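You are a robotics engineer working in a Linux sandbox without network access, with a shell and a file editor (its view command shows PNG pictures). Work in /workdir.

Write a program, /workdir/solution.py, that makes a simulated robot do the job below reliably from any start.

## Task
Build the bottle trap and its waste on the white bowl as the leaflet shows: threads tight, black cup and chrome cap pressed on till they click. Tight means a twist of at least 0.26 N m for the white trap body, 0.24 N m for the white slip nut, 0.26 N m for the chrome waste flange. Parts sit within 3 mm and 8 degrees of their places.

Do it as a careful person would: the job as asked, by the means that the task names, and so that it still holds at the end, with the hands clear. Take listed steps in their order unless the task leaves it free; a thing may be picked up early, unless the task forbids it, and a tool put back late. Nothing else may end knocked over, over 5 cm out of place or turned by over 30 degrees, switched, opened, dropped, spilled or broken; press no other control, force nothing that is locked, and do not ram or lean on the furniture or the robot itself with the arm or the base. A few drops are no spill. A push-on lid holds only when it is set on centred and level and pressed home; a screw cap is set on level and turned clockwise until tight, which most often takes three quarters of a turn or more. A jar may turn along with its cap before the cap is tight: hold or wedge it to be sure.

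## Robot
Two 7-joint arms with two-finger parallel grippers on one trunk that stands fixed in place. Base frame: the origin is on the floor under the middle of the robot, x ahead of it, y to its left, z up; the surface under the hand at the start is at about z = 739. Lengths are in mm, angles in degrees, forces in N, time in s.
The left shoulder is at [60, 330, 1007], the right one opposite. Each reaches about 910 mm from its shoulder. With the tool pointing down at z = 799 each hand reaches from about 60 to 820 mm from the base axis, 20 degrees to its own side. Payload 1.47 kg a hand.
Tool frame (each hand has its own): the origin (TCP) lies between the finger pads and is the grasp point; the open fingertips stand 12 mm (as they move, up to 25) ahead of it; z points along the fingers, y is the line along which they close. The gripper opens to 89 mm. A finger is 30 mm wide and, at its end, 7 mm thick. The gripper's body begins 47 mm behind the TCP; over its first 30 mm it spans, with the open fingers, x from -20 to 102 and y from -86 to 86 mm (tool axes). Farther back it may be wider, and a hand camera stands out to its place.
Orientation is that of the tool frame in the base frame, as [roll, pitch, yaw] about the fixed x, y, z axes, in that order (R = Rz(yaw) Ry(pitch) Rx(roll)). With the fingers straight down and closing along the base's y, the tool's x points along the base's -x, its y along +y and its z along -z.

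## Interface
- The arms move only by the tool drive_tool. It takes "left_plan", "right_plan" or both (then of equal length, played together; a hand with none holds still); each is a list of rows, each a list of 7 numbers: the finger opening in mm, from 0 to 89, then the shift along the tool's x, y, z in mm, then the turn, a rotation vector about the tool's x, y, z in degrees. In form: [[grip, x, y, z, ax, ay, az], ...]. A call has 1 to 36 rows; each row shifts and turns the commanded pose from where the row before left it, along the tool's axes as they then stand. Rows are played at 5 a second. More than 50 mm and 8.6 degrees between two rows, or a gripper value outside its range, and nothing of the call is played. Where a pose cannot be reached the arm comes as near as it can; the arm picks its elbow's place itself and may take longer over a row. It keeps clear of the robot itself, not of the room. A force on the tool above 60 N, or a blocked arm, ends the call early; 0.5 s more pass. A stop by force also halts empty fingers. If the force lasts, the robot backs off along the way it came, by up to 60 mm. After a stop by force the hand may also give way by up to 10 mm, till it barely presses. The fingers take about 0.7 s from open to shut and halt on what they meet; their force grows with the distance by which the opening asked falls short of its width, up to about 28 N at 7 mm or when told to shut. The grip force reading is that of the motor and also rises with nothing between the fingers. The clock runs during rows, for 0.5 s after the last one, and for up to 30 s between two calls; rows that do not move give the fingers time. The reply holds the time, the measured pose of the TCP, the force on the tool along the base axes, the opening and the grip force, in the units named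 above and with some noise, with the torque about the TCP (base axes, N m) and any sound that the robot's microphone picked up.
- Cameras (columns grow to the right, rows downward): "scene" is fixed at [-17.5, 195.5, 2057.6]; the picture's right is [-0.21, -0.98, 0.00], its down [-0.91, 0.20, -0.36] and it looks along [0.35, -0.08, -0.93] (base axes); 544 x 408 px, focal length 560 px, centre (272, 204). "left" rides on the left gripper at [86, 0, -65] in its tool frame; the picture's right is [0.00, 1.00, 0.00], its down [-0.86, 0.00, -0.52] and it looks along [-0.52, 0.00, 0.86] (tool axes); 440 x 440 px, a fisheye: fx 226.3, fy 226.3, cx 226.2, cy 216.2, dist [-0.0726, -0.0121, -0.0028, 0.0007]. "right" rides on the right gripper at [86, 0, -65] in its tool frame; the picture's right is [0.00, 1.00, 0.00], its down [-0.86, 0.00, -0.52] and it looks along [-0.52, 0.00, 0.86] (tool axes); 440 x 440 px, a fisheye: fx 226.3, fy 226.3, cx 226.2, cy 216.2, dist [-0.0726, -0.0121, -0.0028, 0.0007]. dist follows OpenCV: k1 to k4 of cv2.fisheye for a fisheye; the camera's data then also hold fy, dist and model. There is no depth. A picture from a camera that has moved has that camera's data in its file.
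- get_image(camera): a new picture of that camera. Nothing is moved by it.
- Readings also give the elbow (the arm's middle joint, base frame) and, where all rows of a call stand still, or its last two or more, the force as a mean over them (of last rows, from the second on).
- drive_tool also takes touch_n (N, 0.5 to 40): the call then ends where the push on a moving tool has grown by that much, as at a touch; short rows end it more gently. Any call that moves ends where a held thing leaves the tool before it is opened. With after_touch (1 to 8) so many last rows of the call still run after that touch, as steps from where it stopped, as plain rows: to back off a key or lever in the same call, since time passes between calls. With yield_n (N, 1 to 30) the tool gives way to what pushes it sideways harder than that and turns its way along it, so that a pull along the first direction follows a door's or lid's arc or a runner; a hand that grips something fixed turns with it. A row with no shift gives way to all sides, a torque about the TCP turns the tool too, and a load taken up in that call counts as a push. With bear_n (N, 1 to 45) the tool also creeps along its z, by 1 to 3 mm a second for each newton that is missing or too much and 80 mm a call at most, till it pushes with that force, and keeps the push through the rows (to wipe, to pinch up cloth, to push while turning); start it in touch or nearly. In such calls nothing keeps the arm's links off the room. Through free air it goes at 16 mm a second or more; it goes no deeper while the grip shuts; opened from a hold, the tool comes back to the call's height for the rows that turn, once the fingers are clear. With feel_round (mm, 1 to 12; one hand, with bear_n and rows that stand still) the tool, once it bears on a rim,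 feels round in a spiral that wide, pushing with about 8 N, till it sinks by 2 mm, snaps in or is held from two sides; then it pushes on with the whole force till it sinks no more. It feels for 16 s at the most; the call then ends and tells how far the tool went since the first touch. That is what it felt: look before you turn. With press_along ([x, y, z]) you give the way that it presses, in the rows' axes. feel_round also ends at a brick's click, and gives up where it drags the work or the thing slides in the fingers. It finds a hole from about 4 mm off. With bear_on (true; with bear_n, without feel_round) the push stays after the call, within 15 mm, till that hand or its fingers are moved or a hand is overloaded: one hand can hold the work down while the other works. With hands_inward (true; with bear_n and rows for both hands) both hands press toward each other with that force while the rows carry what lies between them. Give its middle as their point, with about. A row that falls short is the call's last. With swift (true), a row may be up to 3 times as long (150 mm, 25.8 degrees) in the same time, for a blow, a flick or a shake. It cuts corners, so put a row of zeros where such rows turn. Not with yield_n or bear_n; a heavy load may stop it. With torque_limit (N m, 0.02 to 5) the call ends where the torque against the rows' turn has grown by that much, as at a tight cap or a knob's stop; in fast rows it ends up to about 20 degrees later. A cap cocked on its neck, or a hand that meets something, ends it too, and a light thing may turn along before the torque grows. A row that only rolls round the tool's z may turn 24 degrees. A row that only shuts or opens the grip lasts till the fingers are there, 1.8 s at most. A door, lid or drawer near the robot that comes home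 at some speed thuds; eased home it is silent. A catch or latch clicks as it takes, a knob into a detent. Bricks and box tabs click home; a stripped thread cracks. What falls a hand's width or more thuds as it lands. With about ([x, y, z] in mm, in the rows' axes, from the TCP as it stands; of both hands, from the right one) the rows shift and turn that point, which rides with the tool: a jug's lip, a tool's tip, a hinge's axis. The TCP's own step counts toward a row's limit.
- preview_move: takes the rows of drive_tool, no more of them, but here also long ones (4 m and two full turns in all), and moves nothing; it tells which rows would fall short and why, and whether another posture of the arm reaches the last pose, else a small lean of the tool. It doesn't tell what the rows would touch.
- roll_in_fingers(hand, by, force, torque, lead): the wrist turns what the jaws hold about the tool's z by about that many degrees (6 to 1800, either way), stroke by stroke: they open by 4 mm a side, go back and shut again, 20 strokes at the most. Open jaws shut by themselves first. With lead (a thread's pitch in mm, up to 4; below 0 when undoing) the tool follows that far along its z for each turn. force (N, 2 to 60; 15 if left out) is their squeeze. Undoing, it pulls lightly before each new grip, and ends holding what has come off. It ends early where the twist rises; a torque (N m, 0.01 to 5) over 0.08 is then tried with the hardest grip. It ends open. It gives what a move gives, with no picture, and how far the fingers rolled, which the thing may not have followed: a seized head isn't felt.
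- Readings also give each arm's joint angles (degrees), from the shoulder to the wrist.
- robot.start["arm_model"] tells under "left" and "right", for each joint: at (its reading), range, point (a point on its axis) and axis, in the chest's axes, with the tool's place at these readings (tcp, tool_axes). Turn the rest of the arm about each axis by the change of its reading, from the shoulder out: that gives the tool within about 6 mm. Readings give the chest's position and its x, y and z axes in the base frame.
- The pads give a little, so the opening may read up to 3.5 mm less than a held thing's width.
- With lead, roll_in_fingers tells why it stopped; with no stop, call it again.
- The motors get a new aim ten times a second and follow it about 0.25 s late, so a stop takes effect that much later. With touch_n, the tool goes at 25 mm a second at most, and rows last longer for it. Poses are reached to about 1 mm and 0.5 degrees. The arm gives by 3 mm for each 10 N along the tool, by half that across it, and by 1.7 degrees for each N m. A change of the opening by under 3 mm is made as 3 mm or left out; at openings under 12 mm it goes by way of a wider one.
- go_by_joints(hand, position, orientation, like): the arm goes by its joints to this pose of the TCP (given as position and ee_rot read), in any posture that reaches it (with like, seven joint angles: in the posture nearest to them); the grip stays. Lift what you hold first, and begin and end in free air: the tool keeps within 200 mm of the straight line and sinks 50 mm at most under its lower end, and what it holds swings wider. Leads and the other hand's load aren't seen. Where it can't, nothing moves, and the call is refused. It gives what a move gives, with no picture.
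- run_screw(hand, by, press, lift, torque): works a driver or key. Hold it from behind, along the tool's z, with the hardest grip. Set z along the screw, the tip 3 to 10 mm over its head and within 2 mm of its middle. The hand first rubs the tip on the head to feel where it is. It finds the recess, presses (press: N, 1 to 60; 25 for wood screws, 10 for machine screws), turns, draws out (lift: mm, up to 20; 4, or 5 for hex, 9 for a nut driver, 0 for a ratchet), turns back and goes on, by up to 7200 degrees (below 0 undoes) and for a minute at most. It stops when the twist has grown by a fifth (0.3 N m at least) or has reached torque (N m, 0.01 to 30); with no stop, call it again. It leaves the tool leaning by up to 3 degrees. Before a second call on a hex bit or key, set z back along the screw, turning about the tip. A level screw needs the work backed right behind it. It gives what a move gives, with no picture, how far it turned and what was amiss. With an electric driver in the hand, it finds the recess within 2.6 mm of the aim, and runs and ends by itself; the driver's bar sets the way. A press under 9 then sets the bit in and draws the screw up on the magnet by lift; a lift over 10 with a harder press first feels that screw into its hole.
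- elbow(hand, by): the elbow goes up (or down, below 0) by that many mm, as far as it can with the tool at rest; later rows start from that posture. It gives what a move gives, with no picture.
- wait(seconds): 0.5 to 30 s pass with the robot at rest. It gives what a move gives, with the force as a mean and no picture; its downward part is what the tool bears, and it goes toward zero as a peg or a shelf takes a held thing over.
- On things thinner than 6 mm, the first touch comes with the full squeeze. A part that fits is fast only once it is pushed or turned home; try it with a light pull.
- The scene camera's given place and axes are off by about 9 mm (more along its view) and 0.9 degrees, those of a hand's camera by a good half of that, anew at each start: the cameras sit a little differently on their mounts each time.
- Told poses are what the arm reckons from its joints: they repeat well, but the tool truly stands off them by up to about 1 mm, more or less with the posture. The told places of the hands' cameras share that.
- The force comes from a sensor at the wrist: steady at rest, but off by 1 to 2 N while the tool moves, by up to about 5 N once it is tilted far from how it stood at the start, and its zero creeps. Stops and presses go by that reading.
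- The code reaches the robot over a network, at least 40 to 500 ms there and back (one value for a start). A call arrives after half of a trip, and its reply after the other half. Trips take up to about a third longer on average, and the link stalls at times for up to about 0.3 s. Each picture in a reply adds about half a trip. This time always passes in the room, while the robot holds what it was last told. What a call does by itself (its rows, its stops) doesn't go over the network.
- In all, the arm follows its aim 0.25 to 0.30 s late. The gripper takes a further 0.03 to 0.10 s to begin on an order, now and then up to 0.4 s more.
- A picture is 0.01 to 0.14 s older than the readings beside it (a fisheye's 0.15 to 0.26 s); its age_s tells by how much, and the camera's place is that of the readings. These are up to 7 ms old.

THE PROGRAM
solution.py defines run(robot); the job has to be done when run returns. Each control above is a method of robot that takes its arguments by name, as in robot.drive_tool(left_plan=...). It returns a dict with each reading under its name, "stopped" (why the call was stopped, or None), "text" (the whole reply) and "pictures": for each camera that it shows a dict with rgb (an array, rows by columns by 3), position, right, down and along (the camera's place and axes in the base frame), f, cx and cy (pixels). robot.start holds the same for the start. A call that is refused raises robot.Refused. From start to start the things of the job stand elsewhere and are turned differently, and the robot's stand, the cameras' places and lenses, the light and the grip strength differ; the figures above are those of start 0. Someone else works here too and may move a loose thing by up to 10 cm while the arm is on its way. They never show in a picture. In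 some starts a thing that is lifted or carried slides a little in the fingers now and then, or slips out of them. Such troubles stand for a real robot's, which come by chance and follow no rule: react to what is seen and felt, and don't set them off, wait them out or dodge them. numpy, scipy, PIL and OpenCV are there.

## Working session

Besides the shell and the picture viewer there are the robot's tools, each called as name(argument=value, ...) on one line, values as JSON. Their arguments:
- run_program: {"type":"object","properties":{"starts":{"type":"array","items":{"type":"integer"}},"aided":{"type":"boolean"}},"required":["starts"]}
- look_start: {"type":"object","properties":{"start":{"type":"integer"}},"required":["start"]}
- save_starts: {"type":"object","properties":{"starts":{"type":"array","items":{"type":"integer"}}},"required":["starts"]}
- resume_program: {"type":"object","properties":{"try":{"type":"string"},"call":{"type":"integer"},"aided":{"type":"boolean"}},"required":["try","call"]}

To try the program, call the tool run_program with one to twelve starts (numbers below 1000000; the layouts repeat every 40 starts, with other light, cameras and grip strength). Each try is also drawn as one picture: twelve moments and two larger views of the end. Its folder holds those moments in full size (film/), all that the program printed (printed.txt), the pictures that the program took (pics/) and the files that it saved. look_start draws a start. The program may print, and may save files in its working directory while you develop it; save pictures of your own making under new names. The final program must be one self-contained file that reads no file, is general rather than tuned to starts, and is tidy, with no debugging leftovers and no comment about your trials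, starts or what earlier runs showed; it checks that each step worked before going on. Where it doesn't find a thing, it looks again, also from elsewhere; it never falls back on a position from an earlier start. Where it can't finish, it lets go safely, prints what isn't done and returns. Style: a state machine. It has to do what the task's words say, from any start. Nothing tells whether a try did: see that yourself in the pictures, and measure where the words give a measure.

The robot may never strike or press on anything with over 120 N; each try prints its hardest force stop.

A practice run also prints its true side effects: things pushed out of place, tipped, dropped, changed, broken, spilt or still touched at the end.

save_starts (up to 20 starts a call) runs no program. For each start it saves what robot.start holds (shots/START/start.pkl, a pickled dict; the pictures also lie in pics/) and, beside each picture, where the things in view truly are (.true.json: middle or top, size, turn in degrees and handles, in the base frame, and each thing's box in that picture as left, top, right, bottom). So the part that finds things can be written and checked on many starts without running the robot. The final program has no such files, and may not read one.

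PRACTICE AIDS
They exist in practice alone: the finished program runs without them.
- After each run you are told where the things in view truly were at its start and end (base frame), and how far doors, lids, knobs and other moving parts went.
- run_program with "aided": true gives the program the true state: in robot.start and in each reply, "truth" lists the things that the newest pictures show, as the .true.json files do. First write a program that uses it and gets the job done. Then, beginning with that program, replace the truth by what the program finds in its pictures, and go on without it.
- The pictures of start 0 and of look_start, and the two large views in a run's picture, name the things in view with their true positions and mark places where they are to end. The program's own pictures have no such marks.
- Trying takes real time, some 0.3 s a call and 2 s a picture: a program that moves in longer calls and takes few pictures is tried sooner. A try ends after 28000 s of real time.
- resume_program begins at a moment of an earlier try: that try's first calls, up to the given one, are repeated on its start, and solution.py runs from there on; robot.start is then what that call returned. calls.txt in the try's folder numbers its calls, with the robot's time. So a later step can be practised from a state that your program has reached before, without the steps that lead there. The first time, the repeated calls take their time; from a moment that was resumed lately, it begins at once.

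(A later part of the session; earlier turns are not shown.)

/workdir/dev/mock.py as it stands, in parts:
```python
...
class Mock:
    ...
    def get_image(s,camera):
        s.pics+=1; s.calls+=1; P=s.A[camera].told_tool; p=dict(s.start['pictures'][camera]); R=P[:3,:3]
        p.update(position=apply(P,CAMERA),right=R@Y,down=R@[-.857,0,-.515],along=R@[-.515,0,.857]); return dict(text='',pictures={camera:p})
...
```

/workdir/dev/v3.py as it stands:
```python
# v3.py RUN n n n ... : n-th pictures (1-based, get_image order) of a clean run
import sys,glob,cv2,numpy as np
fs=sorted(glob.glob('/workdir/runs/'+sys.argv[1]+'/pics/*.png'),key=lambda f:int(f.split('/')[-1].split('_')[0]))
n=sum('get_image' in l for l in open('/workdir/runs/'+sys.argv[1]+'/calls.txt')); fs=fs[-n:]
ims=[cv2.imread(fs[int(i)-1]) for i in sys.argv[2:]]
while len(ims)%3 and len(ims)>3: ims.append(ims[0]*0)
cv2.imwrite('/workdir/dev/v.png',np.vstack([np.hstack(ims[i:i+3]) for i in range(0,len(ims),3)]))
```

View /workdir/dev/v.png

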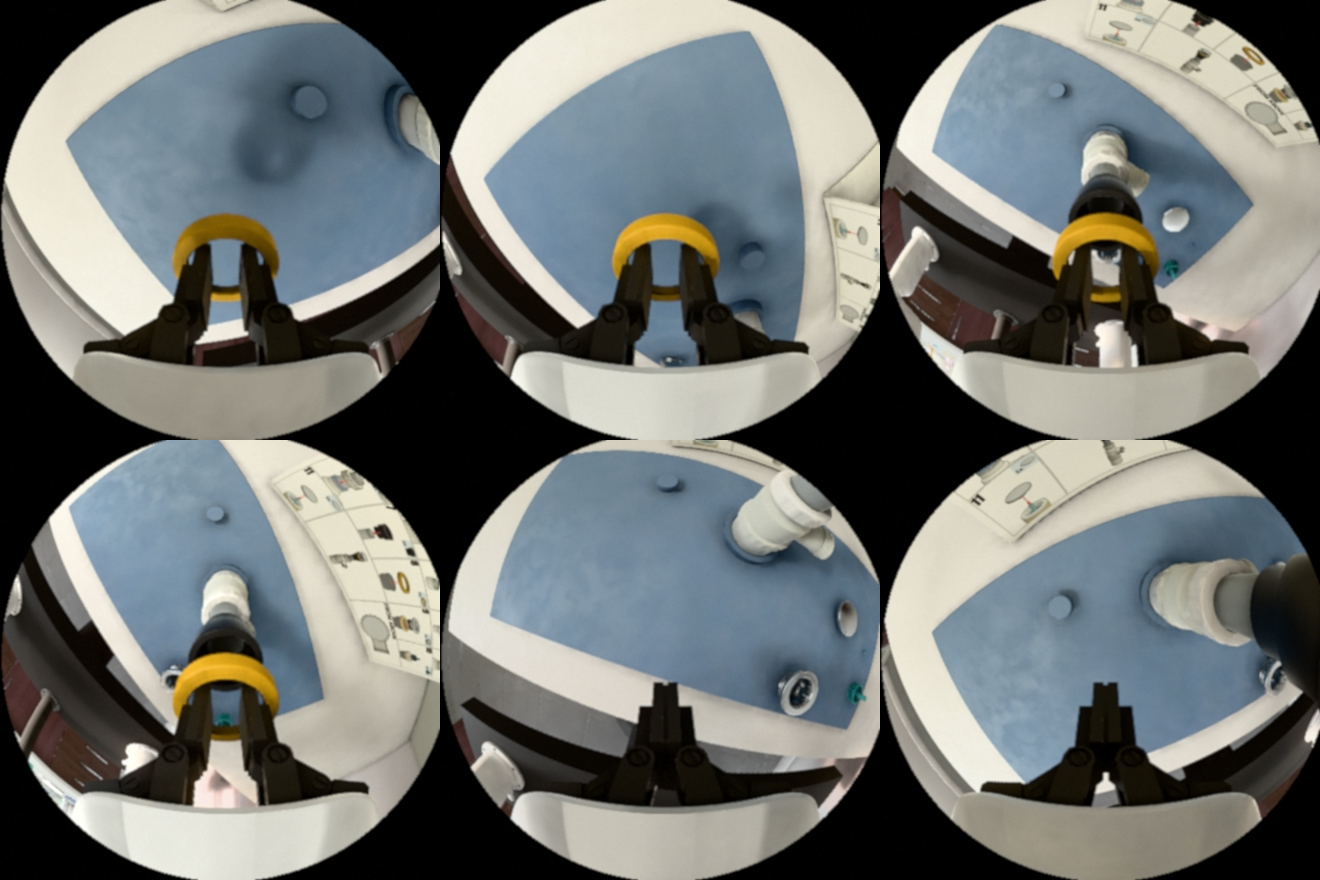

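```bash
cd /workdir; cat src/d_fit.py src/c_shape.py src/b_cam.py
```

```text
# --------------------------------------------------------- fitting outlines

def in_sight(view, points, hiders):
    """Which points a view shows, past some hiders: pairs of a shape and its pose."""
    seen = view.sees(points)
    for shape, where in hiders:
        seen[seen] = ~shape.hides(apply(inverse(where), points[seen]), apply(inverse(where), view.eye))
    return seen


class EdgeMatch:
    """The edges of one shape in one view, with the picture's steps across each."""

    STEP = 0.5

    def __init__(self, view, shape, in_camera, reach, hiders=(), spacing=2.0):
        self.view = view
        world = view.camera @ in_camera
        eye = inverse(in_camera)[:3, 3]
        spacing *= max(1, norm(eye - shape.middle) / 200)
        points, across, outline = shape.edges(eye, spacing)
        seen = in_sight(view, apply(world, points), hiders) & view.sees(apply(world, points + 1.2 * across))
        self.points, self.outline = points[seen], outline[seen]
        self.count = len(self.points)
        if not self.count:
            return
        self.pixels = view.pixels(apply(in_camera, self.points))
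        along = np.cross(across[seen], unit(eye - self.points))
        tangent = unit(view.pixels(apply(in_camera, self.points + 0.1 * along)) - self.pixels)
        self.normals = tangent[:, ::-1] * [1, -1]
        self.offsets = np.arange(-reach, reach + self.STEP / 2, self.STEP)
        spots = np.arange(-reach - 2, reach + 2 + self.STEP / 2, self.STEP)
        line = self.pixels[:, None] + spots[:, None] * self.normals[:, None]
        colours = sum(view.sample(line + slide * tangent[:, None], interpolation=cv2.INTER_CUBIC)
                      for slide in (-1, 0, 1)) / 3
        slope = norm(colours[:, 2:] - colours[:, :-2])
        level = np.sqrt(norm(colours[:, 4:-4]) / 200 + 0.1)
        before, here, after = slope[:, 2:-4], slope[:, 3:-3], slope[:, 4:-2]
        peak = (here >= before) & (here > after)
        self.places = self.offsets + peak * self.STEP * (after - before) / (4 * here - 2 * (before + after) + 1e-6)
        strength = np.maximum(here / level - 2.5, 0) * peak
        self.strength = strength / (strength + 20)

    def moved(self, in_camera):
        """How far each point has moved across its edge in the picture."""
        return np.sum((self.view.pixels(apply(in_camera, self.points)) - self.pixels) * self.normals, axis=1)

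    def pull(self, in_camera, blur):
        """For each point, the way to the likeliest step near it, and a weight."""
        way = self.places - self.moved(in_camera)[:, None]
        likelihood = self.strength ** 2 * np.exp(-0.5 * (way / blur) ** 2)
        total = likelihood.sum(axis=1) + 1e-9
        weight = total / (total + 0.08) * np.where(self.outline, 1, 0.4)
        return (likelihood * way).sum(axis=1) / total, weight

    def support(self, in_camera):
        """For each point, how clearly the picture has an edge right there."""
        way = self.places - self.moved(in_camera)[:, None]
        return (np.minimum(3 * self.strength, 1) * np.exp(-0.5 * way ** 2)).max(axis=1)


def fit_edges(pairs, layout, spread, reach, hiders=(), spacing=2.0):
    """Finds the unknowns for which shapes best cover the edges in their views.

    pairs holds (view, shape); layout(x) gives each shape's pose in its camera.
    The unknowns x are expected within spread of zero, the edges within reach
    pixels. Returns x and the share of the edges that the pictures bear out.
    """
    spread = np.maximum(spread, 1e-3)
    x = np.zeros(len(spread))
    blurs = [max(reach / 2, 1.0)]
    while blurs[-1] > 1:
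        blurs.append(max(blurs[-1] / 2, 1.0))
    for blur in blurs + [0.7]:
        matches = [EdgeMatch(view, shape, where, round(2 * blur + 1.5), hiders, spacing)
                   for (view, shape), where in zip(pairs, layout(x))]
        if sum(match.count for match in matches) < 12:
            return x, 0.0

        def each(method, values, *more):
            return [method(match, where, *more) for match, where in zip(matches, layout(values)) if match.count]

        slopes = np.column_stack([np.concatenate(each(EdgeMatch.moved, x + 0.02 * step)) / 0.02
                                  for step in np.eye(len(x))])
        prior = (max(blur, 3) / spread) ** 2
        for _ in range(5):
            way, weight = (np.concatenate(column) for column in zip(*each(EdgeMatch.pull, x, blur)))
            weighted = slopes.T * weight
            x = x + np.linalg.solve(weighted @ slopes + np.diag(prior), weighted @ way - prior * x)
    support = np.concatenate(each(EdgeMatch.support, x))
    weight = np.concatenate([np.where(match.outline, 1, 0.4) for match in matches if match.count])
    return x, float(support @ weight / weight.sum())


def fit_pose(shape, views, guess, spread, reach, hiders=(), axes=np.eye(3), spacing=2.0):
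    """Refines a shape's pose; spread is the doubt along and about the given axes."""
    middle = apply(guess, shape.middle)
    to_cameras = [inverse(view.camera) for view in views]

    def placed(x):
        return shifted(turned(guess, turn(axes @ x[3:]), middle), axes @ x[:3])

    x, score = fit_edges([(view, shape) for view in views], lambda x: to_cameras @ placed(x),
                         spread, reach, hiders, spacing)
    return placed(x), score


# ------------------------------------------------------------------ shapes

class Lathe:
    """A solid of revolution; its section is a ring of (radius, height) corners."""

    CELL, PAD = 0.25, 4.0

    def __init__(self, section, frame=np.eye(4)):
        self.section, self.frame = np.array(section, float), frame
        self.low = self.section[:, 1].min() - self.PAD
        cells = (self.section - [0, self.low]) / self.CELL
        self.grid = np.zeros((cells.max(axis=0)[::-1] + self.PAD / self.CELL).astype(int), np.uint8)
        cv2.fillPoly(self.grid, [np.round(cells).astype(np.int32)], 1)

    def contains(self, points):
        local = apply(inverse(self.frame), points)
        column = (np.hypot(local[..., 0], local[..., 1]) / self.CELL + 0.5).astype(int)
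        row = ((local[..., 2] - self.low) / self.CELL + 0.5).astype(int)
        rows, columns = self.grid.shape
        return self.grid[np.clip(row, 0, rows - 1), np.minimum(column, columns - 1)] > 0

    def contours(self, eye, spacing):
        """Points, tangents and outward normals of its rims, and of its flanks from an eye."""
        eye = apply(inverse(self.frame), eye)
        steps = np.roll(self.section, -1, axis=0) - self.section
        normals = unit(steps[:, ::-1] * [1, -1])
        found = []
        for corner, step, normal, before in zip(self.section, steps, normals, np.roll(normals, 1, axis=0)):
            if corner[0] > 1:
                angles = np.linspace(0, 2 * np.pi, int(2 * np.pi * corner[0] / spacing) + 2)[:-1]
                radial = np.column_stack([np.cos(angles), np.sin(angles), 0 * angles])
                mean = unit(normal + before)
                found.append((radial * corner[0] + Z * corner[1], np.cross(Z, radial),
                              radial * mean[0] + Z * mean[1], np.full(len(angles), normal @ before < 0.6)))
            cosine = (normal @ corner - normal[1] * eye[2]) / (normal[0] * np.hypot(*eye[:2]) + 1e-9)
            count = int(norm(step) / spacing + 0.3)
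            if abs(cosine) < 1 and count and corner[0] + step[0] / 2 > 1:
                line = corner + step * (np.arange(count)[:, None] + 0.5) / count
                for side in (1, -1):
                    radial = turn(Z * (heading(eye) + side * np.degrees(np.arccos(cosine)))) @ X
                    plane = np.array([radial, Z])
                    found.append((line @ plane, np.tile(unit(step) @ plane, (count, 1)),
                                  np.tile(normal @ plane, (count, 1)), np.ones(count, bool)))
        points, tangents, outward, sharp = (np.concatenate(column) for column in zip(*found))
        rotation = self.frame[:3, :3].T
        return apply(self.frame, points), tangents @ rotation, outward @ rotation, sharp


class Shape:
    """A rigid thing made of solids of revolution."""

    def __init__(self, *lathes):
        self.lathes, self.is_round = lathes, len(lathes) == 1
        self.skin = np.concatenate([self._skin(lathe) for lathe in lathes])
        self.radius, self.height = lathes[0].section.max(axis=0)
        self.middle = Z * self.height / 2
        self.extent = norm(self.skin - self.middle).max()

    @staticmethod
    def _skin(lathe, spacing=6):
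        points = []
        for a, b in zip(lathe.section, np.roll(lathe.section, -1, axis=0)):
            for radius, height in np.linspace(a, b, int(norm(b - a) / spacing) + 2)[:-1]:
                angles = np.linspace(0, 2 * np.pi, int(2 * np.pi * radius / spacing) + 2)[:-1]
                points += [(radius * np.cos(t), radius * np.sin(t), height) for t in angles]
        return apply(lathe.frame, points)

    def contains(self, points):
        return np.any([lathe.contains(points) for lathe in self.lathes], axis=0)

    def blocks(self, points, directions, nearest=0.8):
        """Which rays run into the shape."""
        steps = np.arange(nearest, 2 * self.extent, 1.5)[:, None]
        return self.contains(points[:, None] + steps * directions[:, None]).any(axis=1)

    def hides(self, points, eye):
        """Which points it hides from an eye."""
        sight = unit(eye - points)
        way = np.sum((self.middle - points) * sight, axis=1, keepdims=True)
        hidden = (norm(points + way * sight - self.middle) < self.extent) & (way[:, 0] > -self.extent)
        hidden[hidden] = self.blocks((points + np.maximum(way - self.extent, 0) * sight)[hidden], sight[hidden])
        return hidden

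    def edges(self, eye, spacing):
        """What an eye sees of it: edge points, the way across each, and if it is on the outline."""
        columns = zip(*(lathe.contours(eye, spacing) for lathe in self.lathes))
        points, tangents, outward, sharp = (np.concatenate(column) for column in columns)
        sight = unit(eye - points)
        seen = ~self.blocks(points + 0.45 * outward, sight, 0)
        points, tangents, outward, sharp, sight = (a[seen] for a in (points, tangents, outward, sharp, sight))
        across = unit(np.cross(tangents, sight))
        across *= np.where(np.sum(across * outward, axis=1) < 0, -1, 1)[:, None]
        outline = ~self.blocks(points + 0.45 * across, -sight, -3)
        crowded = self.blocks(points + 1.5 * across, sight) & outline
        keep = (outline | sharp) & ~crowded
        return points[keep], across[keep], outline[keep]

    def face(self, eye):
        """Some points of its skin that an eye sees."""
        points = self.skin[::len(self.skin) // 150 + 1]
        return points[~self.blocks(points, unit(eye - points), 1.5)]

    def resting(self, tilt):
        """Its pose as it lies at a tilt with its middle over the origin; a side branch sinks till it rests, too."""
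        attitude = turn(Y * (0 if self.is_round or tilt % 180 == 0 else 10)) @ turn(X * tilt)
        return pose(-attitude @ self.middle * [1, 1, 0] - Z * (self.skin @ attitude[2]).min(), attitude)


# ----------------------------------------------------------------- cameras

class Calibration:
    """How an arm and its camera differ from what the robot tells of them."""

    def __init__(self):
        self.mount, self.offset, self.white = np.eye(4), np.zeros(3), None


class View:
    """A picture of a hand's fisheye camera, with the pose and the opening of that hand."""

    def __init__(self, picture, told_tool, gap, calibration):
        self.rgb = np.asarray(picture["rgb"], np.float32)
        axes = np.column_stack([picture[k] for k in ("right", "down", "along")])
        self.told = pose(picture["position"], Rotation.from_matrix(axes).as_matrix())
        self.told_tool, self.calibration = told_tool, calibration
        self.fingers = finger_boxes(gap) + [[-2, -1, -1], [2, 1, 1]]
        self.centre = np.array([picture["cx"], picture["cy"]])
        self.angles = np.linspace(0, 1.3, 600)
        self.radii = picture["f"] * self.angles * np.polyval([*picture["dist"][::-1], 1], self.angles ** 2)

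    @property
    def camera(self):
        return shifted(self.told, self.calibration.offset) @ self.calibration.mount

    @property
    def eye(self):
        return self.camera[:3, 3]

    def pixels(self, local):
        """Pixels of points that are given in the camera's frame."""
        off_axis = np.hypot(local[..., 0], local[..., 1]) + 1e-9
        radius = np.interp(np.arctan2(off_axis, local[..., 2]), self.angles, self.radii)
        return self.centre + local[..., :2] * (radius / off_axis)[..., None]

    def project(self, points):
        return self.pixels(apply(inverse(self.camera), points))

    def rays(self, pixels):
        angles = np.interp(norm(pixels - self.centre), self.radii, self.angles)[:, None]
        return np.hstack([unit(pixels - self.centre) * np.sin(angles), np.cos(angles)]) @ self.camera[:3, :3].T

    def sample(self, pixels, image=None, interpolation=cv2.INTER_LINEAR):
        """Colours at an array of pixels with one or two leading axes."""
        image = self.rgb if image is None else image
        grid = pixels.astype(np.float32).reshape(-1, pixels.shape[-2], 2)
        values = cv2.remap(image, grid, None, interpolation, borderMode=cv2.BORDER_REPLICATE)
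        return values.reshape(pixels.shape[:-1] + image.shape[2:])

    def tints(self, points):
        """Redness, blueness and brightness at some points, as logarithms against white."""
        colours = np.log(self.sample(self.project(points)) / self.calibration.white + 0.12)
        red, green, blue = np.moveaxis(colours, -1, 0)
        return np.stack([red - green, blue - green, colours.max(axis=-1)], axis=-1)

    def sees(self, points):
        """Which points are in the picture and not behind the camera's own hand."""
        pixels = self.project(points)
        seen = (norm(pixels - self.centre) < 206) & (pixels[..., 1] < 362)
        to_tool = inverse(shifted(self.told_tool, self.calibration.offset))
        eye = apply(to_tool, self.eye)
        rays = apply(to_tool, points[seen]) - eye + 1e-9
        free = np.ones(len(rays), bool)
        for box in self.fingers:
            reach = (box - eye)[:, None] / rays
            enter, leave = reach.min(axis=0).max(axis=1), reach.max(axis=0).min(axis=1)
            free &= (enter > leave) | (enter > 1) | (leave < 0)
        seen[seen] = free
        return seen


def nearest(views, point, count):
    return sorted(views, key=lambda view: norm(view.eye - point))[:count]
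```

```bash
cd /workdir/runs; python3 - <<'E'
import glob,re,collections
d=collections.defaultdict(list)
for f in sorted(glob.glob('0[345]*/log.txt')):
    if int(f[:3])<38: continue
    p=le=None
    for l in open(f):
        if l.startswith('=='): p=l.split()[2]
        if l.startswith('   load'): le=int(l.split()[3])
        if l.startswith('   support'): d[p].append((float(l.split()[1]),le,f[:13]))
for p,v in d.items():
    v.sort(); print(p,len(v),'zero',sum(x[0]==0 for x in v),[x for x in v if 0<x[0]<.48][:8])
E
```

```text
Traceback (most recent call last):
  File "<stdin>", line 11, in <module>
TypeError: '<' not supported between instances of 'int' and 'NoneType'
```

View /workdir/runs/052_start3022/film.png

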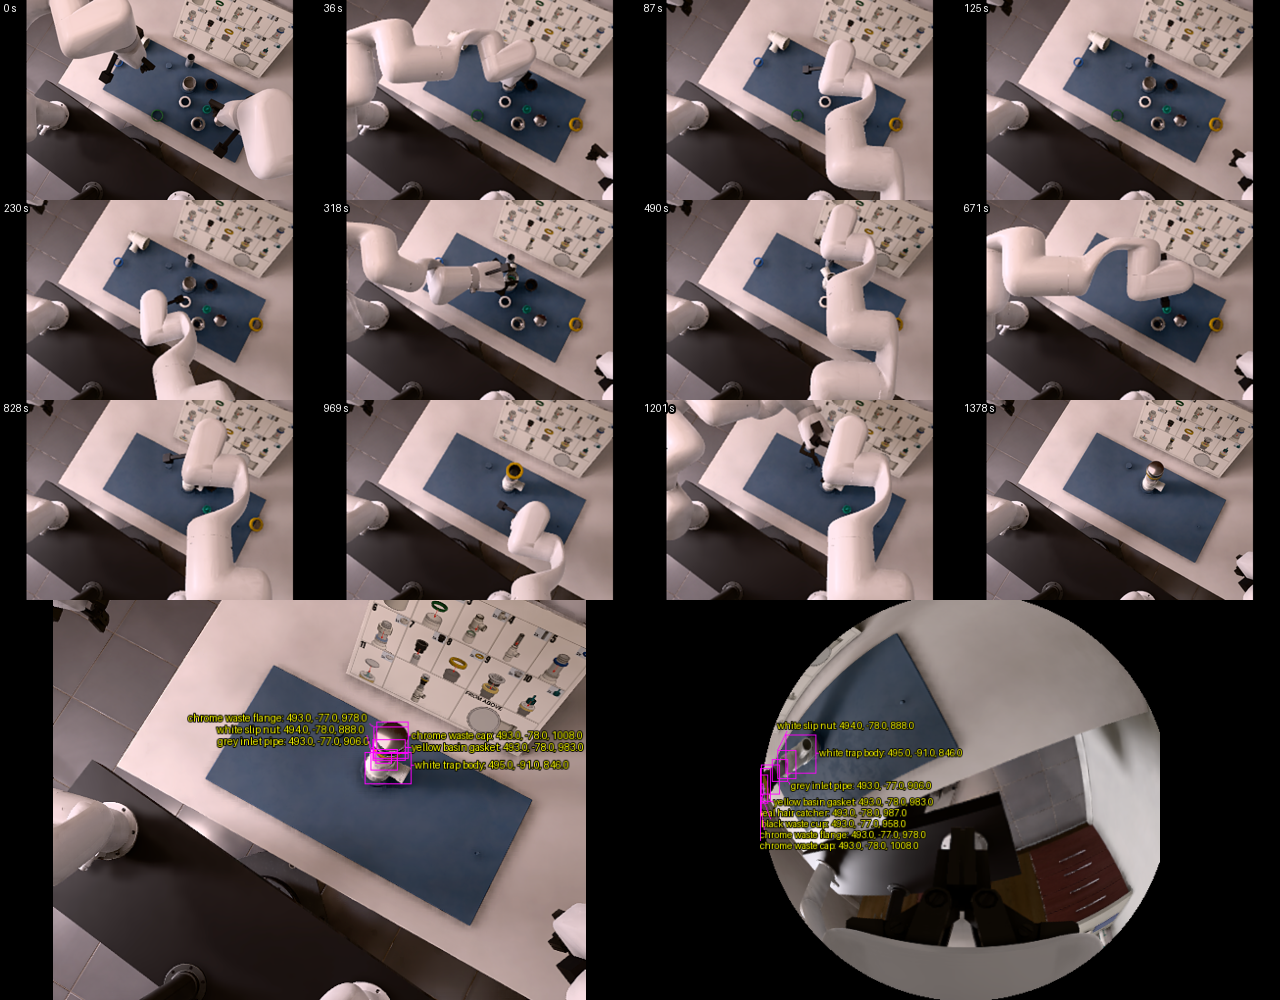

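```bash
cd /workdir/runs/052_start3022; awk '$2>=225 && $2<=620' calls.txt | awk '{printf "%s:%d:%s ",$1,$2,substr($4,1,2)}'; echo; grep get_image calls.txt | awk '{print NR,$1}' | awk '$2>110 && $2<330' | tr '\n' ','; cd ..; python3 - <<'E'
import glob,re,collections
d=collections.defaultdict(list)
for f in sorted(glob.glob('0[345]*/log.txt')):
    if int(f[:3])<38: continue
    p=le=0
    for l in open(f):
        if l.startswith('=='): p=l.split()[2]
        if l.startswith('   load'): le=int(l.split()[3])
        if l.startswith('   support'): d[p].append((float(l.split()[1]),le,f[:13]))
print()
for p,v in d.items():
    v.sort(); print(p,len(v),'zero',sum(x[0]==0 for x in v),[x for x in v if 0<x[0]<.48][:6])
E
```

```text
119:225:go 120:227:wa 121:227:ge 122:229:dr 123:231:go 124:232:wa 125:233:ge 126:234:dr 127:237:dr 128:238:dr 129:240:dr 130:241:wa 131:241:ge 132:243:dr 133:246:go 134:248:dr 135:249:wa 136:249:ge 137:251:dr 138:253:dr 139:254:dr 140:255:dr 141:257:dr 142:258:dr 143:260:dr 144:261:dr 145:263:dr 146:264:go 147:265:wa 148:266:ge 149:269:go 150:270:wa 151:270:ge 152:274:dr 153:277:go 154:280:go 155:281:wa 156:282:ge 157:285:go 158:287:wa 159:287:ge 160:292:dr 161:295:go 162:297:dr 163:298:wa 164:298:ge 165:302:dr 166:304:dr 167:305:dr 168:306:wa 169:307:ge 170:309:dr 171:311:go 172:313:go 173:315:go 174:317:dr 175:318:wa 176:318:ge 177:320:dr 178:322:dr 179:323:dr 180:325:dr 181:328:go 182:330:go 183:332:dr 184:335:go 185:338:dr 186:342:dr 187:343:dr 188:345:dr 189:346:dr 190:348:dr 191:349:dr 192:352:dr 193:354:dr 194:355:dr 195:363:dr 196:365:dr 197:366:dr 198:370:dr 199:371:dr 200:373:dr 201:381:dr 202:382:dr 203:384:dr 204:387:dr 205:388:dr 206:390:dr 207:397:dr 208:398:dr 209:399:dr 210:400:dr 211:401:dr 212:402:dr 213:404:dr 214:406:dr 215:407:dr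 216:410:go 217:412:dr 218:415:dr 219:417:dr 220:418:dr 221:420:dr 222:422:dr 223:423:dr 224:424:dr 225:425:dr 226:427:dr 227:428:dr 228:429:dr 229:431:dr 230:434:go 231:435:dr 232:436:dr 233:438:dr 234:440:go 235:442:wa 236:442:ge 237:445:go 238:446:wa 239:447:ge 240:449:dr 241:452:go 242:455:dr 243:457:dr 244:464:dr 245:465:dr 246:466:dr 247:468:dr 248:470:go 249:472:wa 250:472:ge 251:475:go 252:476:wa 253:476:ge 254:480:go 255:481:wa 256:482:ge 257:484:go 258:486:wa 259:486:ge 260:488:dr 261:490:go 262:491:wa 263:491:ge 264:495:dr 265:496:dr 266:497:dr 267:499:wa 268:499:ge 269:501:dr 270:503:go 271:504:dr 272:505:wa 273:505:ge 274:507:dr 275:509:dr 276:511:dr 277:512:dr 278:514:dr 279:515:dr 280:517:dr 281:518:dr 282:520:dr 283:521:dr 284:523:dr 285:524:dr 286:525:dr 287:526:dr 288:528:dr 289:529:dr 290:530:dr 291:532:dr 292:533:dr 293:534:go 294:536:dr 295:537:wa 296:538:dr 297:542:dr 298:543:dr 299:544:dr 300:545:dr 301:546:dr 302:548:dr 303:549:dr 304:550:dr 305:551:dr 306:552:dr 307:553:dr 308:554:dr 309:555:dr 310:556:dr 311:559:dr 312:561:dr 313:562:go 314:563:wa 315:563:ge 316:566:go 317:568:wa 318:568:ge 319:572:go 320:575:dr 321:576:wa 322:576:ge 323:579:go 324:581:wa 325:581:ge 326:583:dr 327:585:go 328:586:wa 329:586:ge 330:588:dr 331:591:dr 332:592:dr 333:594:dr 334:595:wa 335:595:ge 336:598:dr 337:599:go 338:600:dr 339:602:wa 340:602:ge 341:603:dr 342:605:dr 343:607:dr 344:608:dr 345:609:dr 346:610:dr 347:611:dr 348:613:dr 349:616:go 350:617:dr 351:618:wa 352:619:ge 
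28 113,29 118,30 121,31 125,32 131,33 136,34 148,35 151,36 156,37 159,38 164,39 169,40 176,41 236,42 239,43 250,44 253,45 256,46 259,47 263,48 268,49 273,50 315,51 318,52 322,53 325,54 329,
seal 84 zero 0 []
body 89 zero 18 [(0.26, -86, '051_start2024'), (0.26, -86, '051_start2024')]
pipe 73 zero 0 []
washer 78 zero 0 []
nut 65 zero 0 [(0.22, 0, '040_start1019'), (0.38, 20, '039_start1024')]
cup 71 zero 0 [(0.09, -86, '039_start1017'), (0.28, -20, '039_start1017')]
gasket 65 zero 0 [(0.24, 45, '048_start2003'), (0.39, 45, '048_start2003'), (0.4, 45, '039_start1028'), (0.45, 45, '044_start1049')]
flange 63 zero 2 []
catcher 59 zero 0 []
cap 71 zero 4 [(0.38, 20, '039_start1028'), (0.44, 0, '044_start1038'), (0.47, 0, '040_start1016')]
```

```bash
cd /workdir; cat > solution.py <<'E'
def run(robot):
    T={}
    for c in ('scene','left','right'):
        r=robot.get_image(camera=c)
        for t in r.get('truth') or []: T[t['name']]=t
    for k,t in T.items():
        if any(w in k for w in('bowl','body','board','pipe')): print(k,t['centre'],t['foot_top_z'],t['yaw'],t['tilt'])
    raise RuntimeError('experiment')
E
python3 dev/v3.py 052_start3022 34 35 40 41 42 43
```

```text
(no output)
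```

View /workdir/dev/v.png

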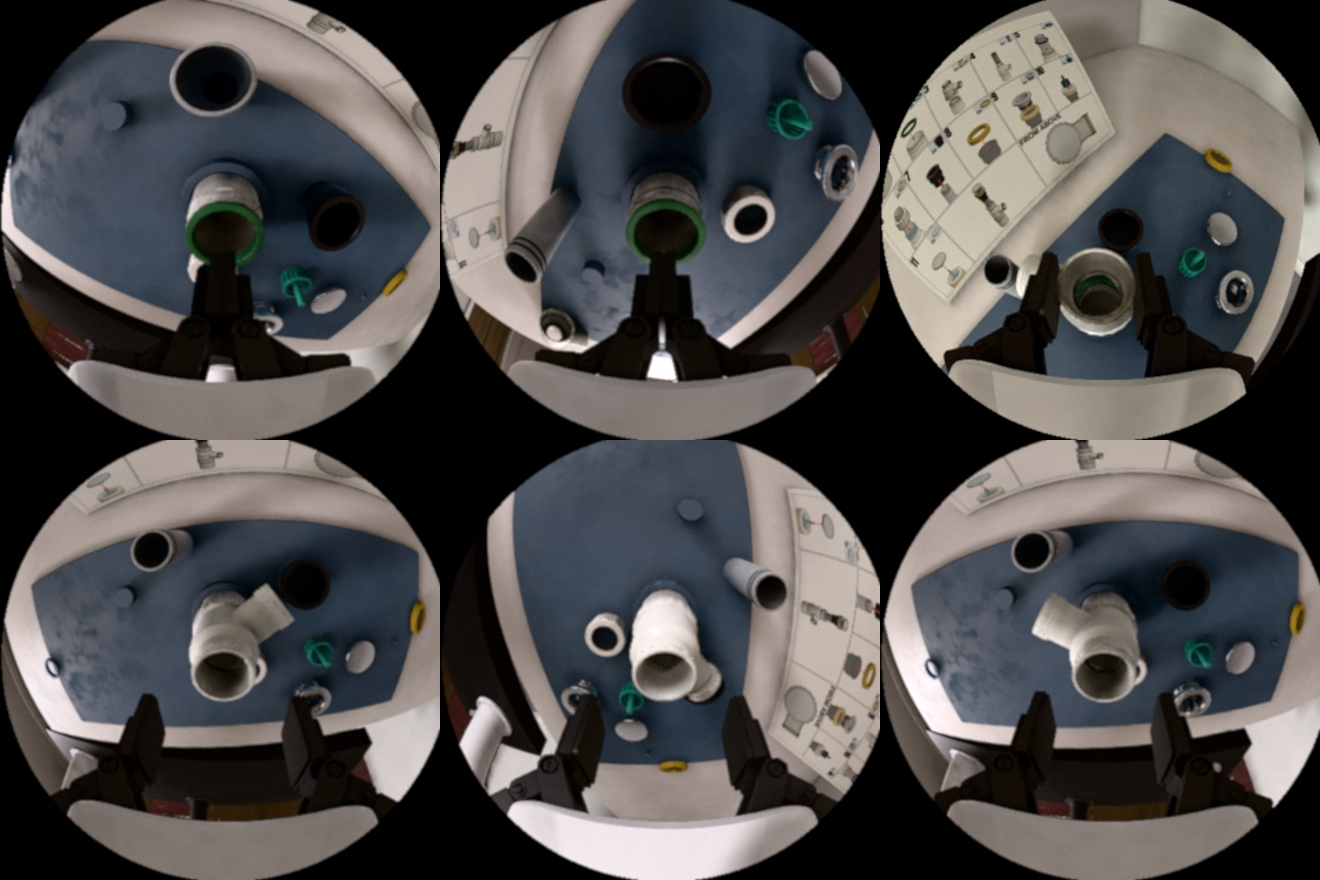

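resume_program(try="052_start3022", call=238, aided=true)

```text
start 3022: the program crashed; ended at 450 s after 3 calls; force stops 0; side effects: none; picture: runs/053_start3022/film.png
truly, at the start (base frame, mm): green bowl seal middle [310.0, -40.0, 762.0], turned 36.0 degrees; grey inlet pipe middle [574.0, -27.0, 805.0], turned -163.0 degrees; blue cone washer middle [407.0, 235.0, 762.0], turned -15.0 degrees; yellow basin gasket middle [512.0, -402.0, 762.0], turned -178.0 degrees; teal hair catcher middle [448.0, -198.0, 780.0], turned -137.0 degrees; white trap body middle [523.0, 215.0, 782.0], turned -178.0 degrees; white slip nut middle [423.0, -105.0, 768.0], turned -156.0 degrees; black waste cup middle [538.0, -156.0, 781.0], turned -124.0 degrees; chrome waste flange middle [375.0, -199.0, 774.0], turned -85.0 degrees; chrome waste cap middle [441.0, -269.0, 767.0], turned -71.0 degrees; white trap bowl middle [494.0, -77.0, 786.0], turned -85.0 degrees; trap parts board middle [449.0, -82.0, 761.0], turned -85.0 degrees
truly, at the end (base frame, mm): grey inlet pipe middle [574.0, -27.0, 805.0], turned -163.0 degrees; blue cone washer middle [407.0, 235.0, 762.0], turned -15.0 degrees; yellow basin gasket middle [512.0, -403.0, 762.0], turned -178.0 degrees; teal hair catcher middle [448.0, -198.0, 780.0], turned -137.0 degrees; white trap body middle [496.0, -91.0, 846.0], turned -80.0 degrees; white slip nut middle [423.0, -105.0, 768.0], turned -156.0 degrees; black waste cup middle [538.0, -156.0, 781.0], turned -124.0 degrees; chrome waste flange middle [375.0, -199.0, 774.0], turned -85.0 degrees; chrome waste cap middle [441.0, -269.0, 767.0], turned -71.0 degrees; white trap bowl middle [493.0, -77.0, 786.0], turned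 -103.0 degrees; trap parts board middle [449.0, -82.0, 761.0], turned -85.0 degrees; trap leaflet middle [764.0, -93.0, 882.0], turned -83.0 degrees
green bowl seal [493.0, -77.0, 814.0] [810.0, 819.0] 10.0 0
grey inlet pipe [574.0, -27.0, 805.0] [758.0, 853.0] -163.0 0
white trap body [496.0, -91.0, 846.0] [804.0, 888.0] -80.0 0
white trap bowl [493.0, -77.0, 786.0] [758.0, 814.0] -103.0 0
trap parts board [449.0, -82.0, 761.0] [749.0, 774.0] -85.0 0
Traceback (most recent call last):
  File "solution.py", line 8, in run
    raise RuntimeError('experiment')
RuntimeError: experiment
```

```bash
cd /workdir/dev; cat seal.sh t51.sh seg.sh; for r in ../runs/047_* ../runs/048_* ../runs/051_*; do echo -n "$(basename $r) "; awk '/^== set_on seal/{f=1} /^== choose/{if(f)exit} f' $r/log.txt | grep -e 'bear<push_on' -e 'lower<set_on' -e find_on_stack | sed -E 's/.*(lower|bear)[^[]*\[[^]]* ([0-9.]+) *\] F \[[^]]* (-?[0-9.]+) *\].*/\2:\3/; s/.*find_on_stack seal ([0-9.]+) moved \[[^]]* (-?[0-9.]+) *\]( true \[[^]]*\] (z[0-9]+))?.*/| \2 \4/' | tr '\n' ' ' | cut -c1-220; echo; done
```

```text
for r in "$@"; do echo -n "$(basename $r): "; awk '/^== set_on seal/{f=1} /^== choose seal/{f=0} f' $r/log.txt | grep -E "lower<|push_on|press_with|press_home|pressed|fit find_on_stack" | sed -E 's/^ +\. [0-9]+ [0-9]+s . ([a-z_]+)<[a-z_]+ [0-9]+ \[ *[-0-9.]+ +[-0-9.]+ +([-0-9.]+) *\] F \[ *([-0-9.]+) +([-0-9.]+) +([-0-9.]+) *\] Tz [-0-9.]+ g ([0-9.]+).*/\2\/\5/; s/ +fit find_on_stack seal ([0-9.]+) moved \[ *[-0-9.]+ +[-0-9.]+ +([-0-9.]+) *\].*/[\1 dz\2]/' | tr '\n' ' '; echo; done
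for r in "$@"; do echo -n "$(basename $r): "; awk '/^== set_on washer/{f=1} /^== (choose|recover|press) washer/{if(f)exit} f' $r/log.txt | grep -E "lower<|push_on|bear<set_on|let_go|fit find_on_stack" | sed -E 's/^ +\. [0-9]+ [0-9]+s (.) ([a-z_]+)<[a-z_]+ [0-9]+ \[ *[-0-9.]+ +[-0-9.]+ +([-0-9.]+) *\] F \[ *([-0-9.]+) +([-0-9.]+) +([-0-9.]+) *\] Tz [-0-9.]+ g ([0-9.]+).*/\3\/\6/; s/ +fit find_on_stack washer ([0-9.]+) moved \[ *[-0-9.]+ +[-0-9.]+ +([-0-9.]+) *\].*/[\1 dz\2]/' | tr '\n' ' '; echo; done
# seg.sh RUN from to
awk -v a="$2" -v b="$3" '/^==/{n=$4} /^    \./{n=$2} n>=a && n<=b' /workdir/runs/$1/log.txt | sed -e 's/stopped in row/row/; s/([a-z]* hand)//; s/ j3=-\?[0-9]*//; s/  */ /g' | cut -c1-${4:-150}
047_start1003 832.6:0.8 831.2:10.7 829.2:17.4 826.8:23.9 827.2:1.4 | 0.2 z49 

047_start1007 827.9:-0.4 | 4.3 z54 | 4. z54 | -1.8 z54 | -0.4 z50 

047_start1011 830.4:0.3 827.5:9.3 822.3:13.3 819.8:23.6 820.4:2.5 | -0.5 z50 

047_start1012 829.2:-0.1 | 4. z53 | 4. z53 | -1.8 z53 | -0.2 z49 

047_start1014 835.8:0.1 834.:8.4 832.1:16. 831.2:24. 831.6:1.1 | 3.2 z53 | 3. z53 | -2.8 z53 | -0.7 z50 

047_start1020 840.4:0.2 | 4. z54 | 3.9 z54 | -2. z54 | 0.3 z49 | -5.3 z49 | -0.2 z49 

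047_start1026 821.8:-1.8 818.7:5.4 814.1:9.9 814.4:0.4 | -0.4 z49 

047_start1029 822.8:0.5 822.5:11.6 820.4:16.2 817.8:23.8 817.8:34.5 818.1:0.2 | -1.2 z49 

047_start1036 830.6:0.8 | 4. z53 | 3.9 z53 | -1.9 z53 | -0.5 z49 

047_start1043 832.1:1.9 830.7:11.7 828.8:17.6 826.8:25.3 827.1:1.4 | -0.9 z50 

047_start1059 836.4:4.1 832.9:11.6 828.8:16.8 828.9:4.8 | 0.4 z50 

047_start1075 826.6:0.4 825.9:11.5 825.8:19.6 823.7:24.1 821.5:29.7 821.8:2.3 | -0.6 z49 

048_start2000 827.1:2.4 824.2:10.4 824.1:20.2 824.3:1.4 | -0.6  

048_start2001 826.9:0.6 824.7:8.4 822.3:17. 822.3:26.6 822.5:1.3 | -1.2  

048_start2002 839.6:-0.1 837.6:8.5 834.5:15.3 834.4:25.4 834.5:0.4 | -0.7  

048_start2003 832.3:3. 827.8:7.2 827.6:19.7 827.7:1.3 | -1.2  

048_start2004 831.5:0.5 828.8:8.4 826.7:17.2 826.4:27. 826.7:0.8 | -1.  

048_start2005 830.6:3.7 825.9:6.5 825.6:21.5 825.7:2.8 | -0.4  

048_start2006 832.6:0.6 831.1:10.6 829.3:17. 827.:23.7 826.9:33.2 827.3:1.1 | 0.  

048_start2008 833.7:-0.4 831.4:7.1 829.2:14.7 829.:25.1 829.4:0.5 | -1.  

048_start2009 837.2:-0.4 833.9:5.7 832.8:16.5 833.4:0.5 | -0.6  

048_start2013 835.6:2. 834.6:11.8 830.5:14.8 830.5:27.7 830.7:1.3 | -1.7  

048_start2015 821.5:0.6 820.5:11.7 818.2:16.2 816.4:25.1 816.6:1. | -0.6  

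048_start2018 839.1:-0.5 837.2:7.3 833.9:12.8 833.8:25. 834.6:0.6 | -0.3  

051_start2010 828.9:0.3 828.2:11.1 823.7:13.4 823.5:27.1 823.8:1.1 | -0.4 z49 

051_start2022 840.3:-0.9 839.6:10.2 839.5:18.3 839.3:26. 835.6:27.4 836.1:0.9 | 0.5 z50 

051_start2024 839.5:0.6 835.1:7.7 834.4:19.5 834.7:0.8 | -0.6 z49 

051_start2028 828.8:0.5 825.9:9.5 823.1:16.6 823.4:1.1 | -0. z50 

051_start2030 
051_start2031 834.8:3.4 829.6:6.2 824.7:13. 825.4:1.7 | -0.7 z49 

051_start2032 
051_start2033 
051_start2034 
051_start2035 
051_start2037 
051_start2039 
```

```bash
cd /workdir/runs; python3 - <<'E'
import glob,re,collections
d=collections.defaultdict(list); early=collections.defaultdict(list); dz=collections.defaultdict(list)
for f in sorted(glob.glob('0[345]*/log.txt')):
    if int(f[:3])<38: continue
    p=st=None; tw=[]
    for l in list(open(f))+['== end end']:
        if l.startswith('=='):
            if st=='screw' and tw:
                (d if max(t for t,_ in tw)>.28 else early)[p].append((tw[-1][1],f[:3]+'.'+f[9:13]))
            st,p=l.split()[1:3]; tw=[]
        if l.startswith('   twist'): tw.append((float(l.split()[1]),int(l.split()[3])))
        if st=='check' and 'fit find_on_stack' in l:
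            dz[p].append(float(re.search(r'moved \[([^\]]*)\]',l)[1].split()[2]))
for p,v in d.items(): v.sort(); print(p,len(v),v[:6],v[-5:],'\n   not tight',early[p][:12])
import numpy as np
for p,v in dz.items(): v.sort(); print(p,len(v),np.percentile(v,[0,5,50,90]).round(1),v[-8:])
E
sh ../dev/t51.sh 048_* 051_* 2>/dev/null | awk '{n=NF; printf "%s ",$1; for(i=(n>6?n-5:2);i<=n;i++) printf "%s ",$i; print ""}'
```

```text
body 73 [(1170, '048.2018'), (1171, '039.1017'), (1172, '038.1008'), (1172, '038.1015'), (1172, '039.1024'), (1172, '039.1030')] [(1194, '048.2008'), (1526, '041.1019'), (1537, '038.1002'), (1563, '051.2022'), (1884, '051.2022')] 
   not tight [(1033, '048.2002'), (1060, '048.2018'), (1200, '051.2022'), (49, '051.2039'), (0, '051.2039'), (1, '051.2039'), (1, '051.2039'), (2, '051.2039'), (0, '051.2039'), (1, '051.2039')]
nut 62 [(1115, '040.1037'), (1116, '051.2032'), (1117, '039.1030'), (1117, '044.1059'), (1117, '051.2037'), (1118, '038.1004')] [(1123, '040.1036'), (1124, '044.1023'), (1125, '040.1007'), (1126, '051.2024'), (1128, '040.1016')] 
   not tight []
flange 57 [(1122, '039.1028'), (1123, '039.1033'), (1123, '044.1027'), (1123, '048.2006'), (1124, '039.1032'), (1124, '040.1014')] [(1141, '039.1043'), (1144, '038.1015'), (1151, '040.1036'), (1193, '038.1006'), (1225, '048.2013')] 
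   not tight [(160, '038.1006'), (1120, '038.1006'), (128, '038.1035'), (384, '038.1035'), (768, '038.1035'), (768, '038.1035'), (864, '040.1014'), (0, '051.2022'), (0, '051.2022'), (0, '051.2022'), (0, '051.2022'), (0, '051.2022')]
seal 87 [-1.7 -1.2 -0.4  0.3] [0.5, 0.9, 1.7, 3.2, 4.0, 4.0, 4.0, 4.3]
body 138 [-1.4 -1.  -0.4 -0.1] [0.1, 0.1, 0.1, 0.2, 0.2, 0.3, 0.3, 0.4]
pipe 65 [-1.3 -1.  -0.4  0. ] [0.0, 0.0, -0.0, 0.0, -0.0, 0.1, 0.1, 0.4]
washer 69 [-2.4 -2.  -1.  -0.4] [-0.4, -0.4, -0.1, -0.0, 0.1, 0.1, 1.3, 1.8]
nut 121 [-1.7 -1.4 -0.6 -0.1] [0.0, 0.1, 0.1, 0.1, 0.1, 0.2, 0.2, 0.3]
cup 61 [-1.6 -1.3 -0.2  0.3] [0.3, 0.3, 0.3, 0.3, 0.3, 0.3, 0.4, 0.7]
gasket 59 [-1.6 -1.  -0.2  0.1] [0.1, 0.1, 0.1, 0.3, 0.4, 0.4, 0.8, 1.8]
flange 58 [-2.4 -1.5 -0.7 -0.3] [-0.3, -0.3, -0.3, -0.2, -0.2, -0.1, -0.0, 0.0]
catcher 57 [-1.9 -1.7 -1.1 -0.6] [-0.6, -0.6, -0.5, -0.5, -0.5, -0.5, -0.4, -0.3]
cap 56 [-3.4 -2.3 -1.  -0.5] [-0.5, -0.5, -0.5, -0.4, -0.3, -0.2, 0.1, 0.8]
048_start2000: 962.2/6.1 962.1/1.3 962./0.8 1004.4/0.6 [0.85 dz-0.6] 
048_start2001: 960.2/5.3 960.1/0.6 960./-0.2 1002.5/-0.4 [0.89 dz-0.1] 
048_start2002: 971.5/6.7 971.6/0.1 971.5/-0.3 1014.2/-0.5 [0.88 dz-1.1] 
048_start2003: 965.3/5.6 965.3/1.1 964.9/0.4 1007.5/-0.1 [0.76 dz-0.9] 
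048_start2004: 964.9/6.8 965./1.6 965./0.9 1007.1/0.8 [0.86 dz0.1] 
048_start2005: 964.5/2.9 964.8/0.5 964.7/-0.3 1004.6/-0.6 [0.91 dz-0.7] 
048_start2006: 970.5/10.8 970./-0.7 970.9/0.2 1006.8/0.4 [0.83 dz-1.3] 
048_start2008: 967.2/3.5 966.9/-0.6 967./-0.8 1009.5/-1. [0.88 dz-1.3] 
048_start2009: 975.9/10.4 977.1/3.8 977.8/4.3 1012.9/0. [0.19 dz1.3] 
048_start2013: 967.4/5.2 967.5/1.4 967.5/0.1 1010.4/-0.5 [0.89 dz-0.9] 
048_start2015: 954.6/5.1 954.4/1.3 954.4/0.2 996.3/0. [0.81 dz-1.7] 
048_start2018: 971.8/7.6 971.4/1.9 971.4/0.7 1014.3/0.5 [0.80 dz-1.] 
051_start2010: 
051_start2022: 978.8/10.2 979.1/2.7 980.3/4.3 1015.4/-0.3 [0.18 dz-0.] 
051_start2024: 
051_start2028: 
051_start2030: 968.6/-0.4 968.4/-0.2 968.3/-0.1 1002.4/-0.1 [0.21 dz-2.4] 
051_start2031: 965./7.3 964.8/1.7 964.9/1.3 1007.5/1.3 [0.84 dz-1.] 
051_start2032: 955.9/3.1 955.8/0.5 955.8/0. 997.3/-0.3 [0.90 dz-1.2] 
051_start2033: 
051_start2034: 973.1/4.1 973./0.2 972.9/-0.6 1015.2/-0.9 [0.91 dz-1.] 
051_start2035: 958.2/6.4 958.3/0.8 958.3/0.6 1001.5/0.3 [0.80 dz-1.7] 
051_start2037: 963.3/6.4 963.1/0.6 963./0.2 1005.8/0.1 [0.87 dz-0.7] 
051_start2039: 
```

```bash
cd /workdir/runs; for r in 040_start1019 051_start2024 039_start1017; do echo $r; grep -E '^   support 0\.[0-2][0-9]' $r/log.txt | grep -v '0.00' | cut -c1-170; done; for r in 052_start3014; do grep get_image $r/calls.txt | awk '{printf "%s:%s ",NR,$1}' | cut -c180-700; echo;  awk '$1>=340 && $1<=440' $r/calls.txt | awk '{printf "%s:%d:%s ",$1,$2,substr($4,1,2)}'; done; grep -h -E "SCREW: .*met something" 0[345]*/log.txt | sort | uniq -c;  grep -l -E "SCREW: .*met something" 0[345]*/log.txt
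```

```text
040_start1019
   support 0.22 [0.  0.1 0. ] true [534.0, 30.0, 985.0] z182 yaw-115 t1 err [  0.5   1.5 -84.7] t0.0 yaw0
051_start2024
   support 0.26 [-0.   0.1 -0. ] true [657.0, -21.0, 813.0] z49 yaw-34 t0 err [-0.4 -1.   0.2] t0.0 yaw-0
   support 0.26 [-0.   0.1 -0. ] true [657.0, -21.0, 813.0] z49 yaw-34 t0 err [-0.4 -1.   0.2] t0.0 yaw-0
039_start1017
   support 0.28 [-0.3  0.2 -0. ] true [506.0, -8.0, 897.0] z94 yaw-157 t17 err [ -7.  -38.8   0.1] t0.0 yaw0
   support 0.09 [-0.  0. -0.] true [531.0, -228.0, 775.0] z-2 yaw153 t93 err [-31.7 181.  122.1] t0.0 yaw-0
127 32:133 33:137 34:147 35:150 36:155 37:158 38:162 39:167 40:173 41:176 42:243 43:246 44:271 45:274 46:295 47:298 48:309 49:312 50:315 51:318 52:322 53:327 54:332 55:356 56:359 57:364 58:367 59:371 60:377 61:382 62:392 63:395 64:399 65:402 66:406 67:411 68:416 69:466 70:469 71:479 72:482 73:487 74:490 75:493 76:496 77:500 78:505 79:510 80:528 81:531 82:536 83:539 84:543 85:549 86:554 87:561 88:564 89:569 90:572 91:576 92:581 93:586 94:633 95:636 96:640 97:643 98:647 99:653 100:658 101:665 102:668 103:672 104:675 1

340:582:go 341:584:dr 342:585:wa 343:585:dr 344:589:dr 345:590:dr 346:591:dr 347:592:dr 348:593:dr 349:594:dr 350:595:dr 351:596:dr 352:598:dr 353:600:dr 354:601:go 355:602:wa 356:602:ge 357:606:go 358:607:wa 359:607:ge 360:611:go 361:614:go 362:615:dr 363:616:wa 364:616:ge 365:619:go 366:620:wa 367:620:ge 368:621:dr 369:624:go 370:625:wa 371:625:ge 372:627:dr 373:629:dr 374:631:dr 375:633:dr 376:634:wa 377:634:ge 378:636:dr 379:638:go 380:639:dr 381:640:wa 382:640:ge 383:641:dr 384:643:dr 385:645:dr 386:646:dr 387:647:dr 388:648:dr 389:650:dr 390:652:go 391:653:wa 392:653:ge 393:656:go 394:657:wa 395:657:ge 396:662:go 397:663:dr 398:664:wa 399:664:ge 400:667:go 401:668:wa 402:668:ge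 403:671:dr 404:672:go 405:673:wa 406:673:ge 407:676:dr 408:678:dr 409:679:dr 410:680:wa 411:680:ge 412:683:dr 413:685:go 414:686:dr 415:687:wa 416:687:ge 417:688:dr 418:695:dr 419:697:dr 420:699:dr 421:702:go 422:703:dr 423:707:go 424:708:dr 425:711:go 426:713:dr 427:716:dr 428:717:dr 429:722:dr 430:723:dr 431:724:dr 432:732:dr 433:733:dr 434:734:dr 435:738:dr 436:740:dr 437:741:dr 438:749:dr 439:749:dr 440:750:dr       5 SCREW: the right hand has met something on its way
040_start1017/log.txt
040_start1019/log.txt
```

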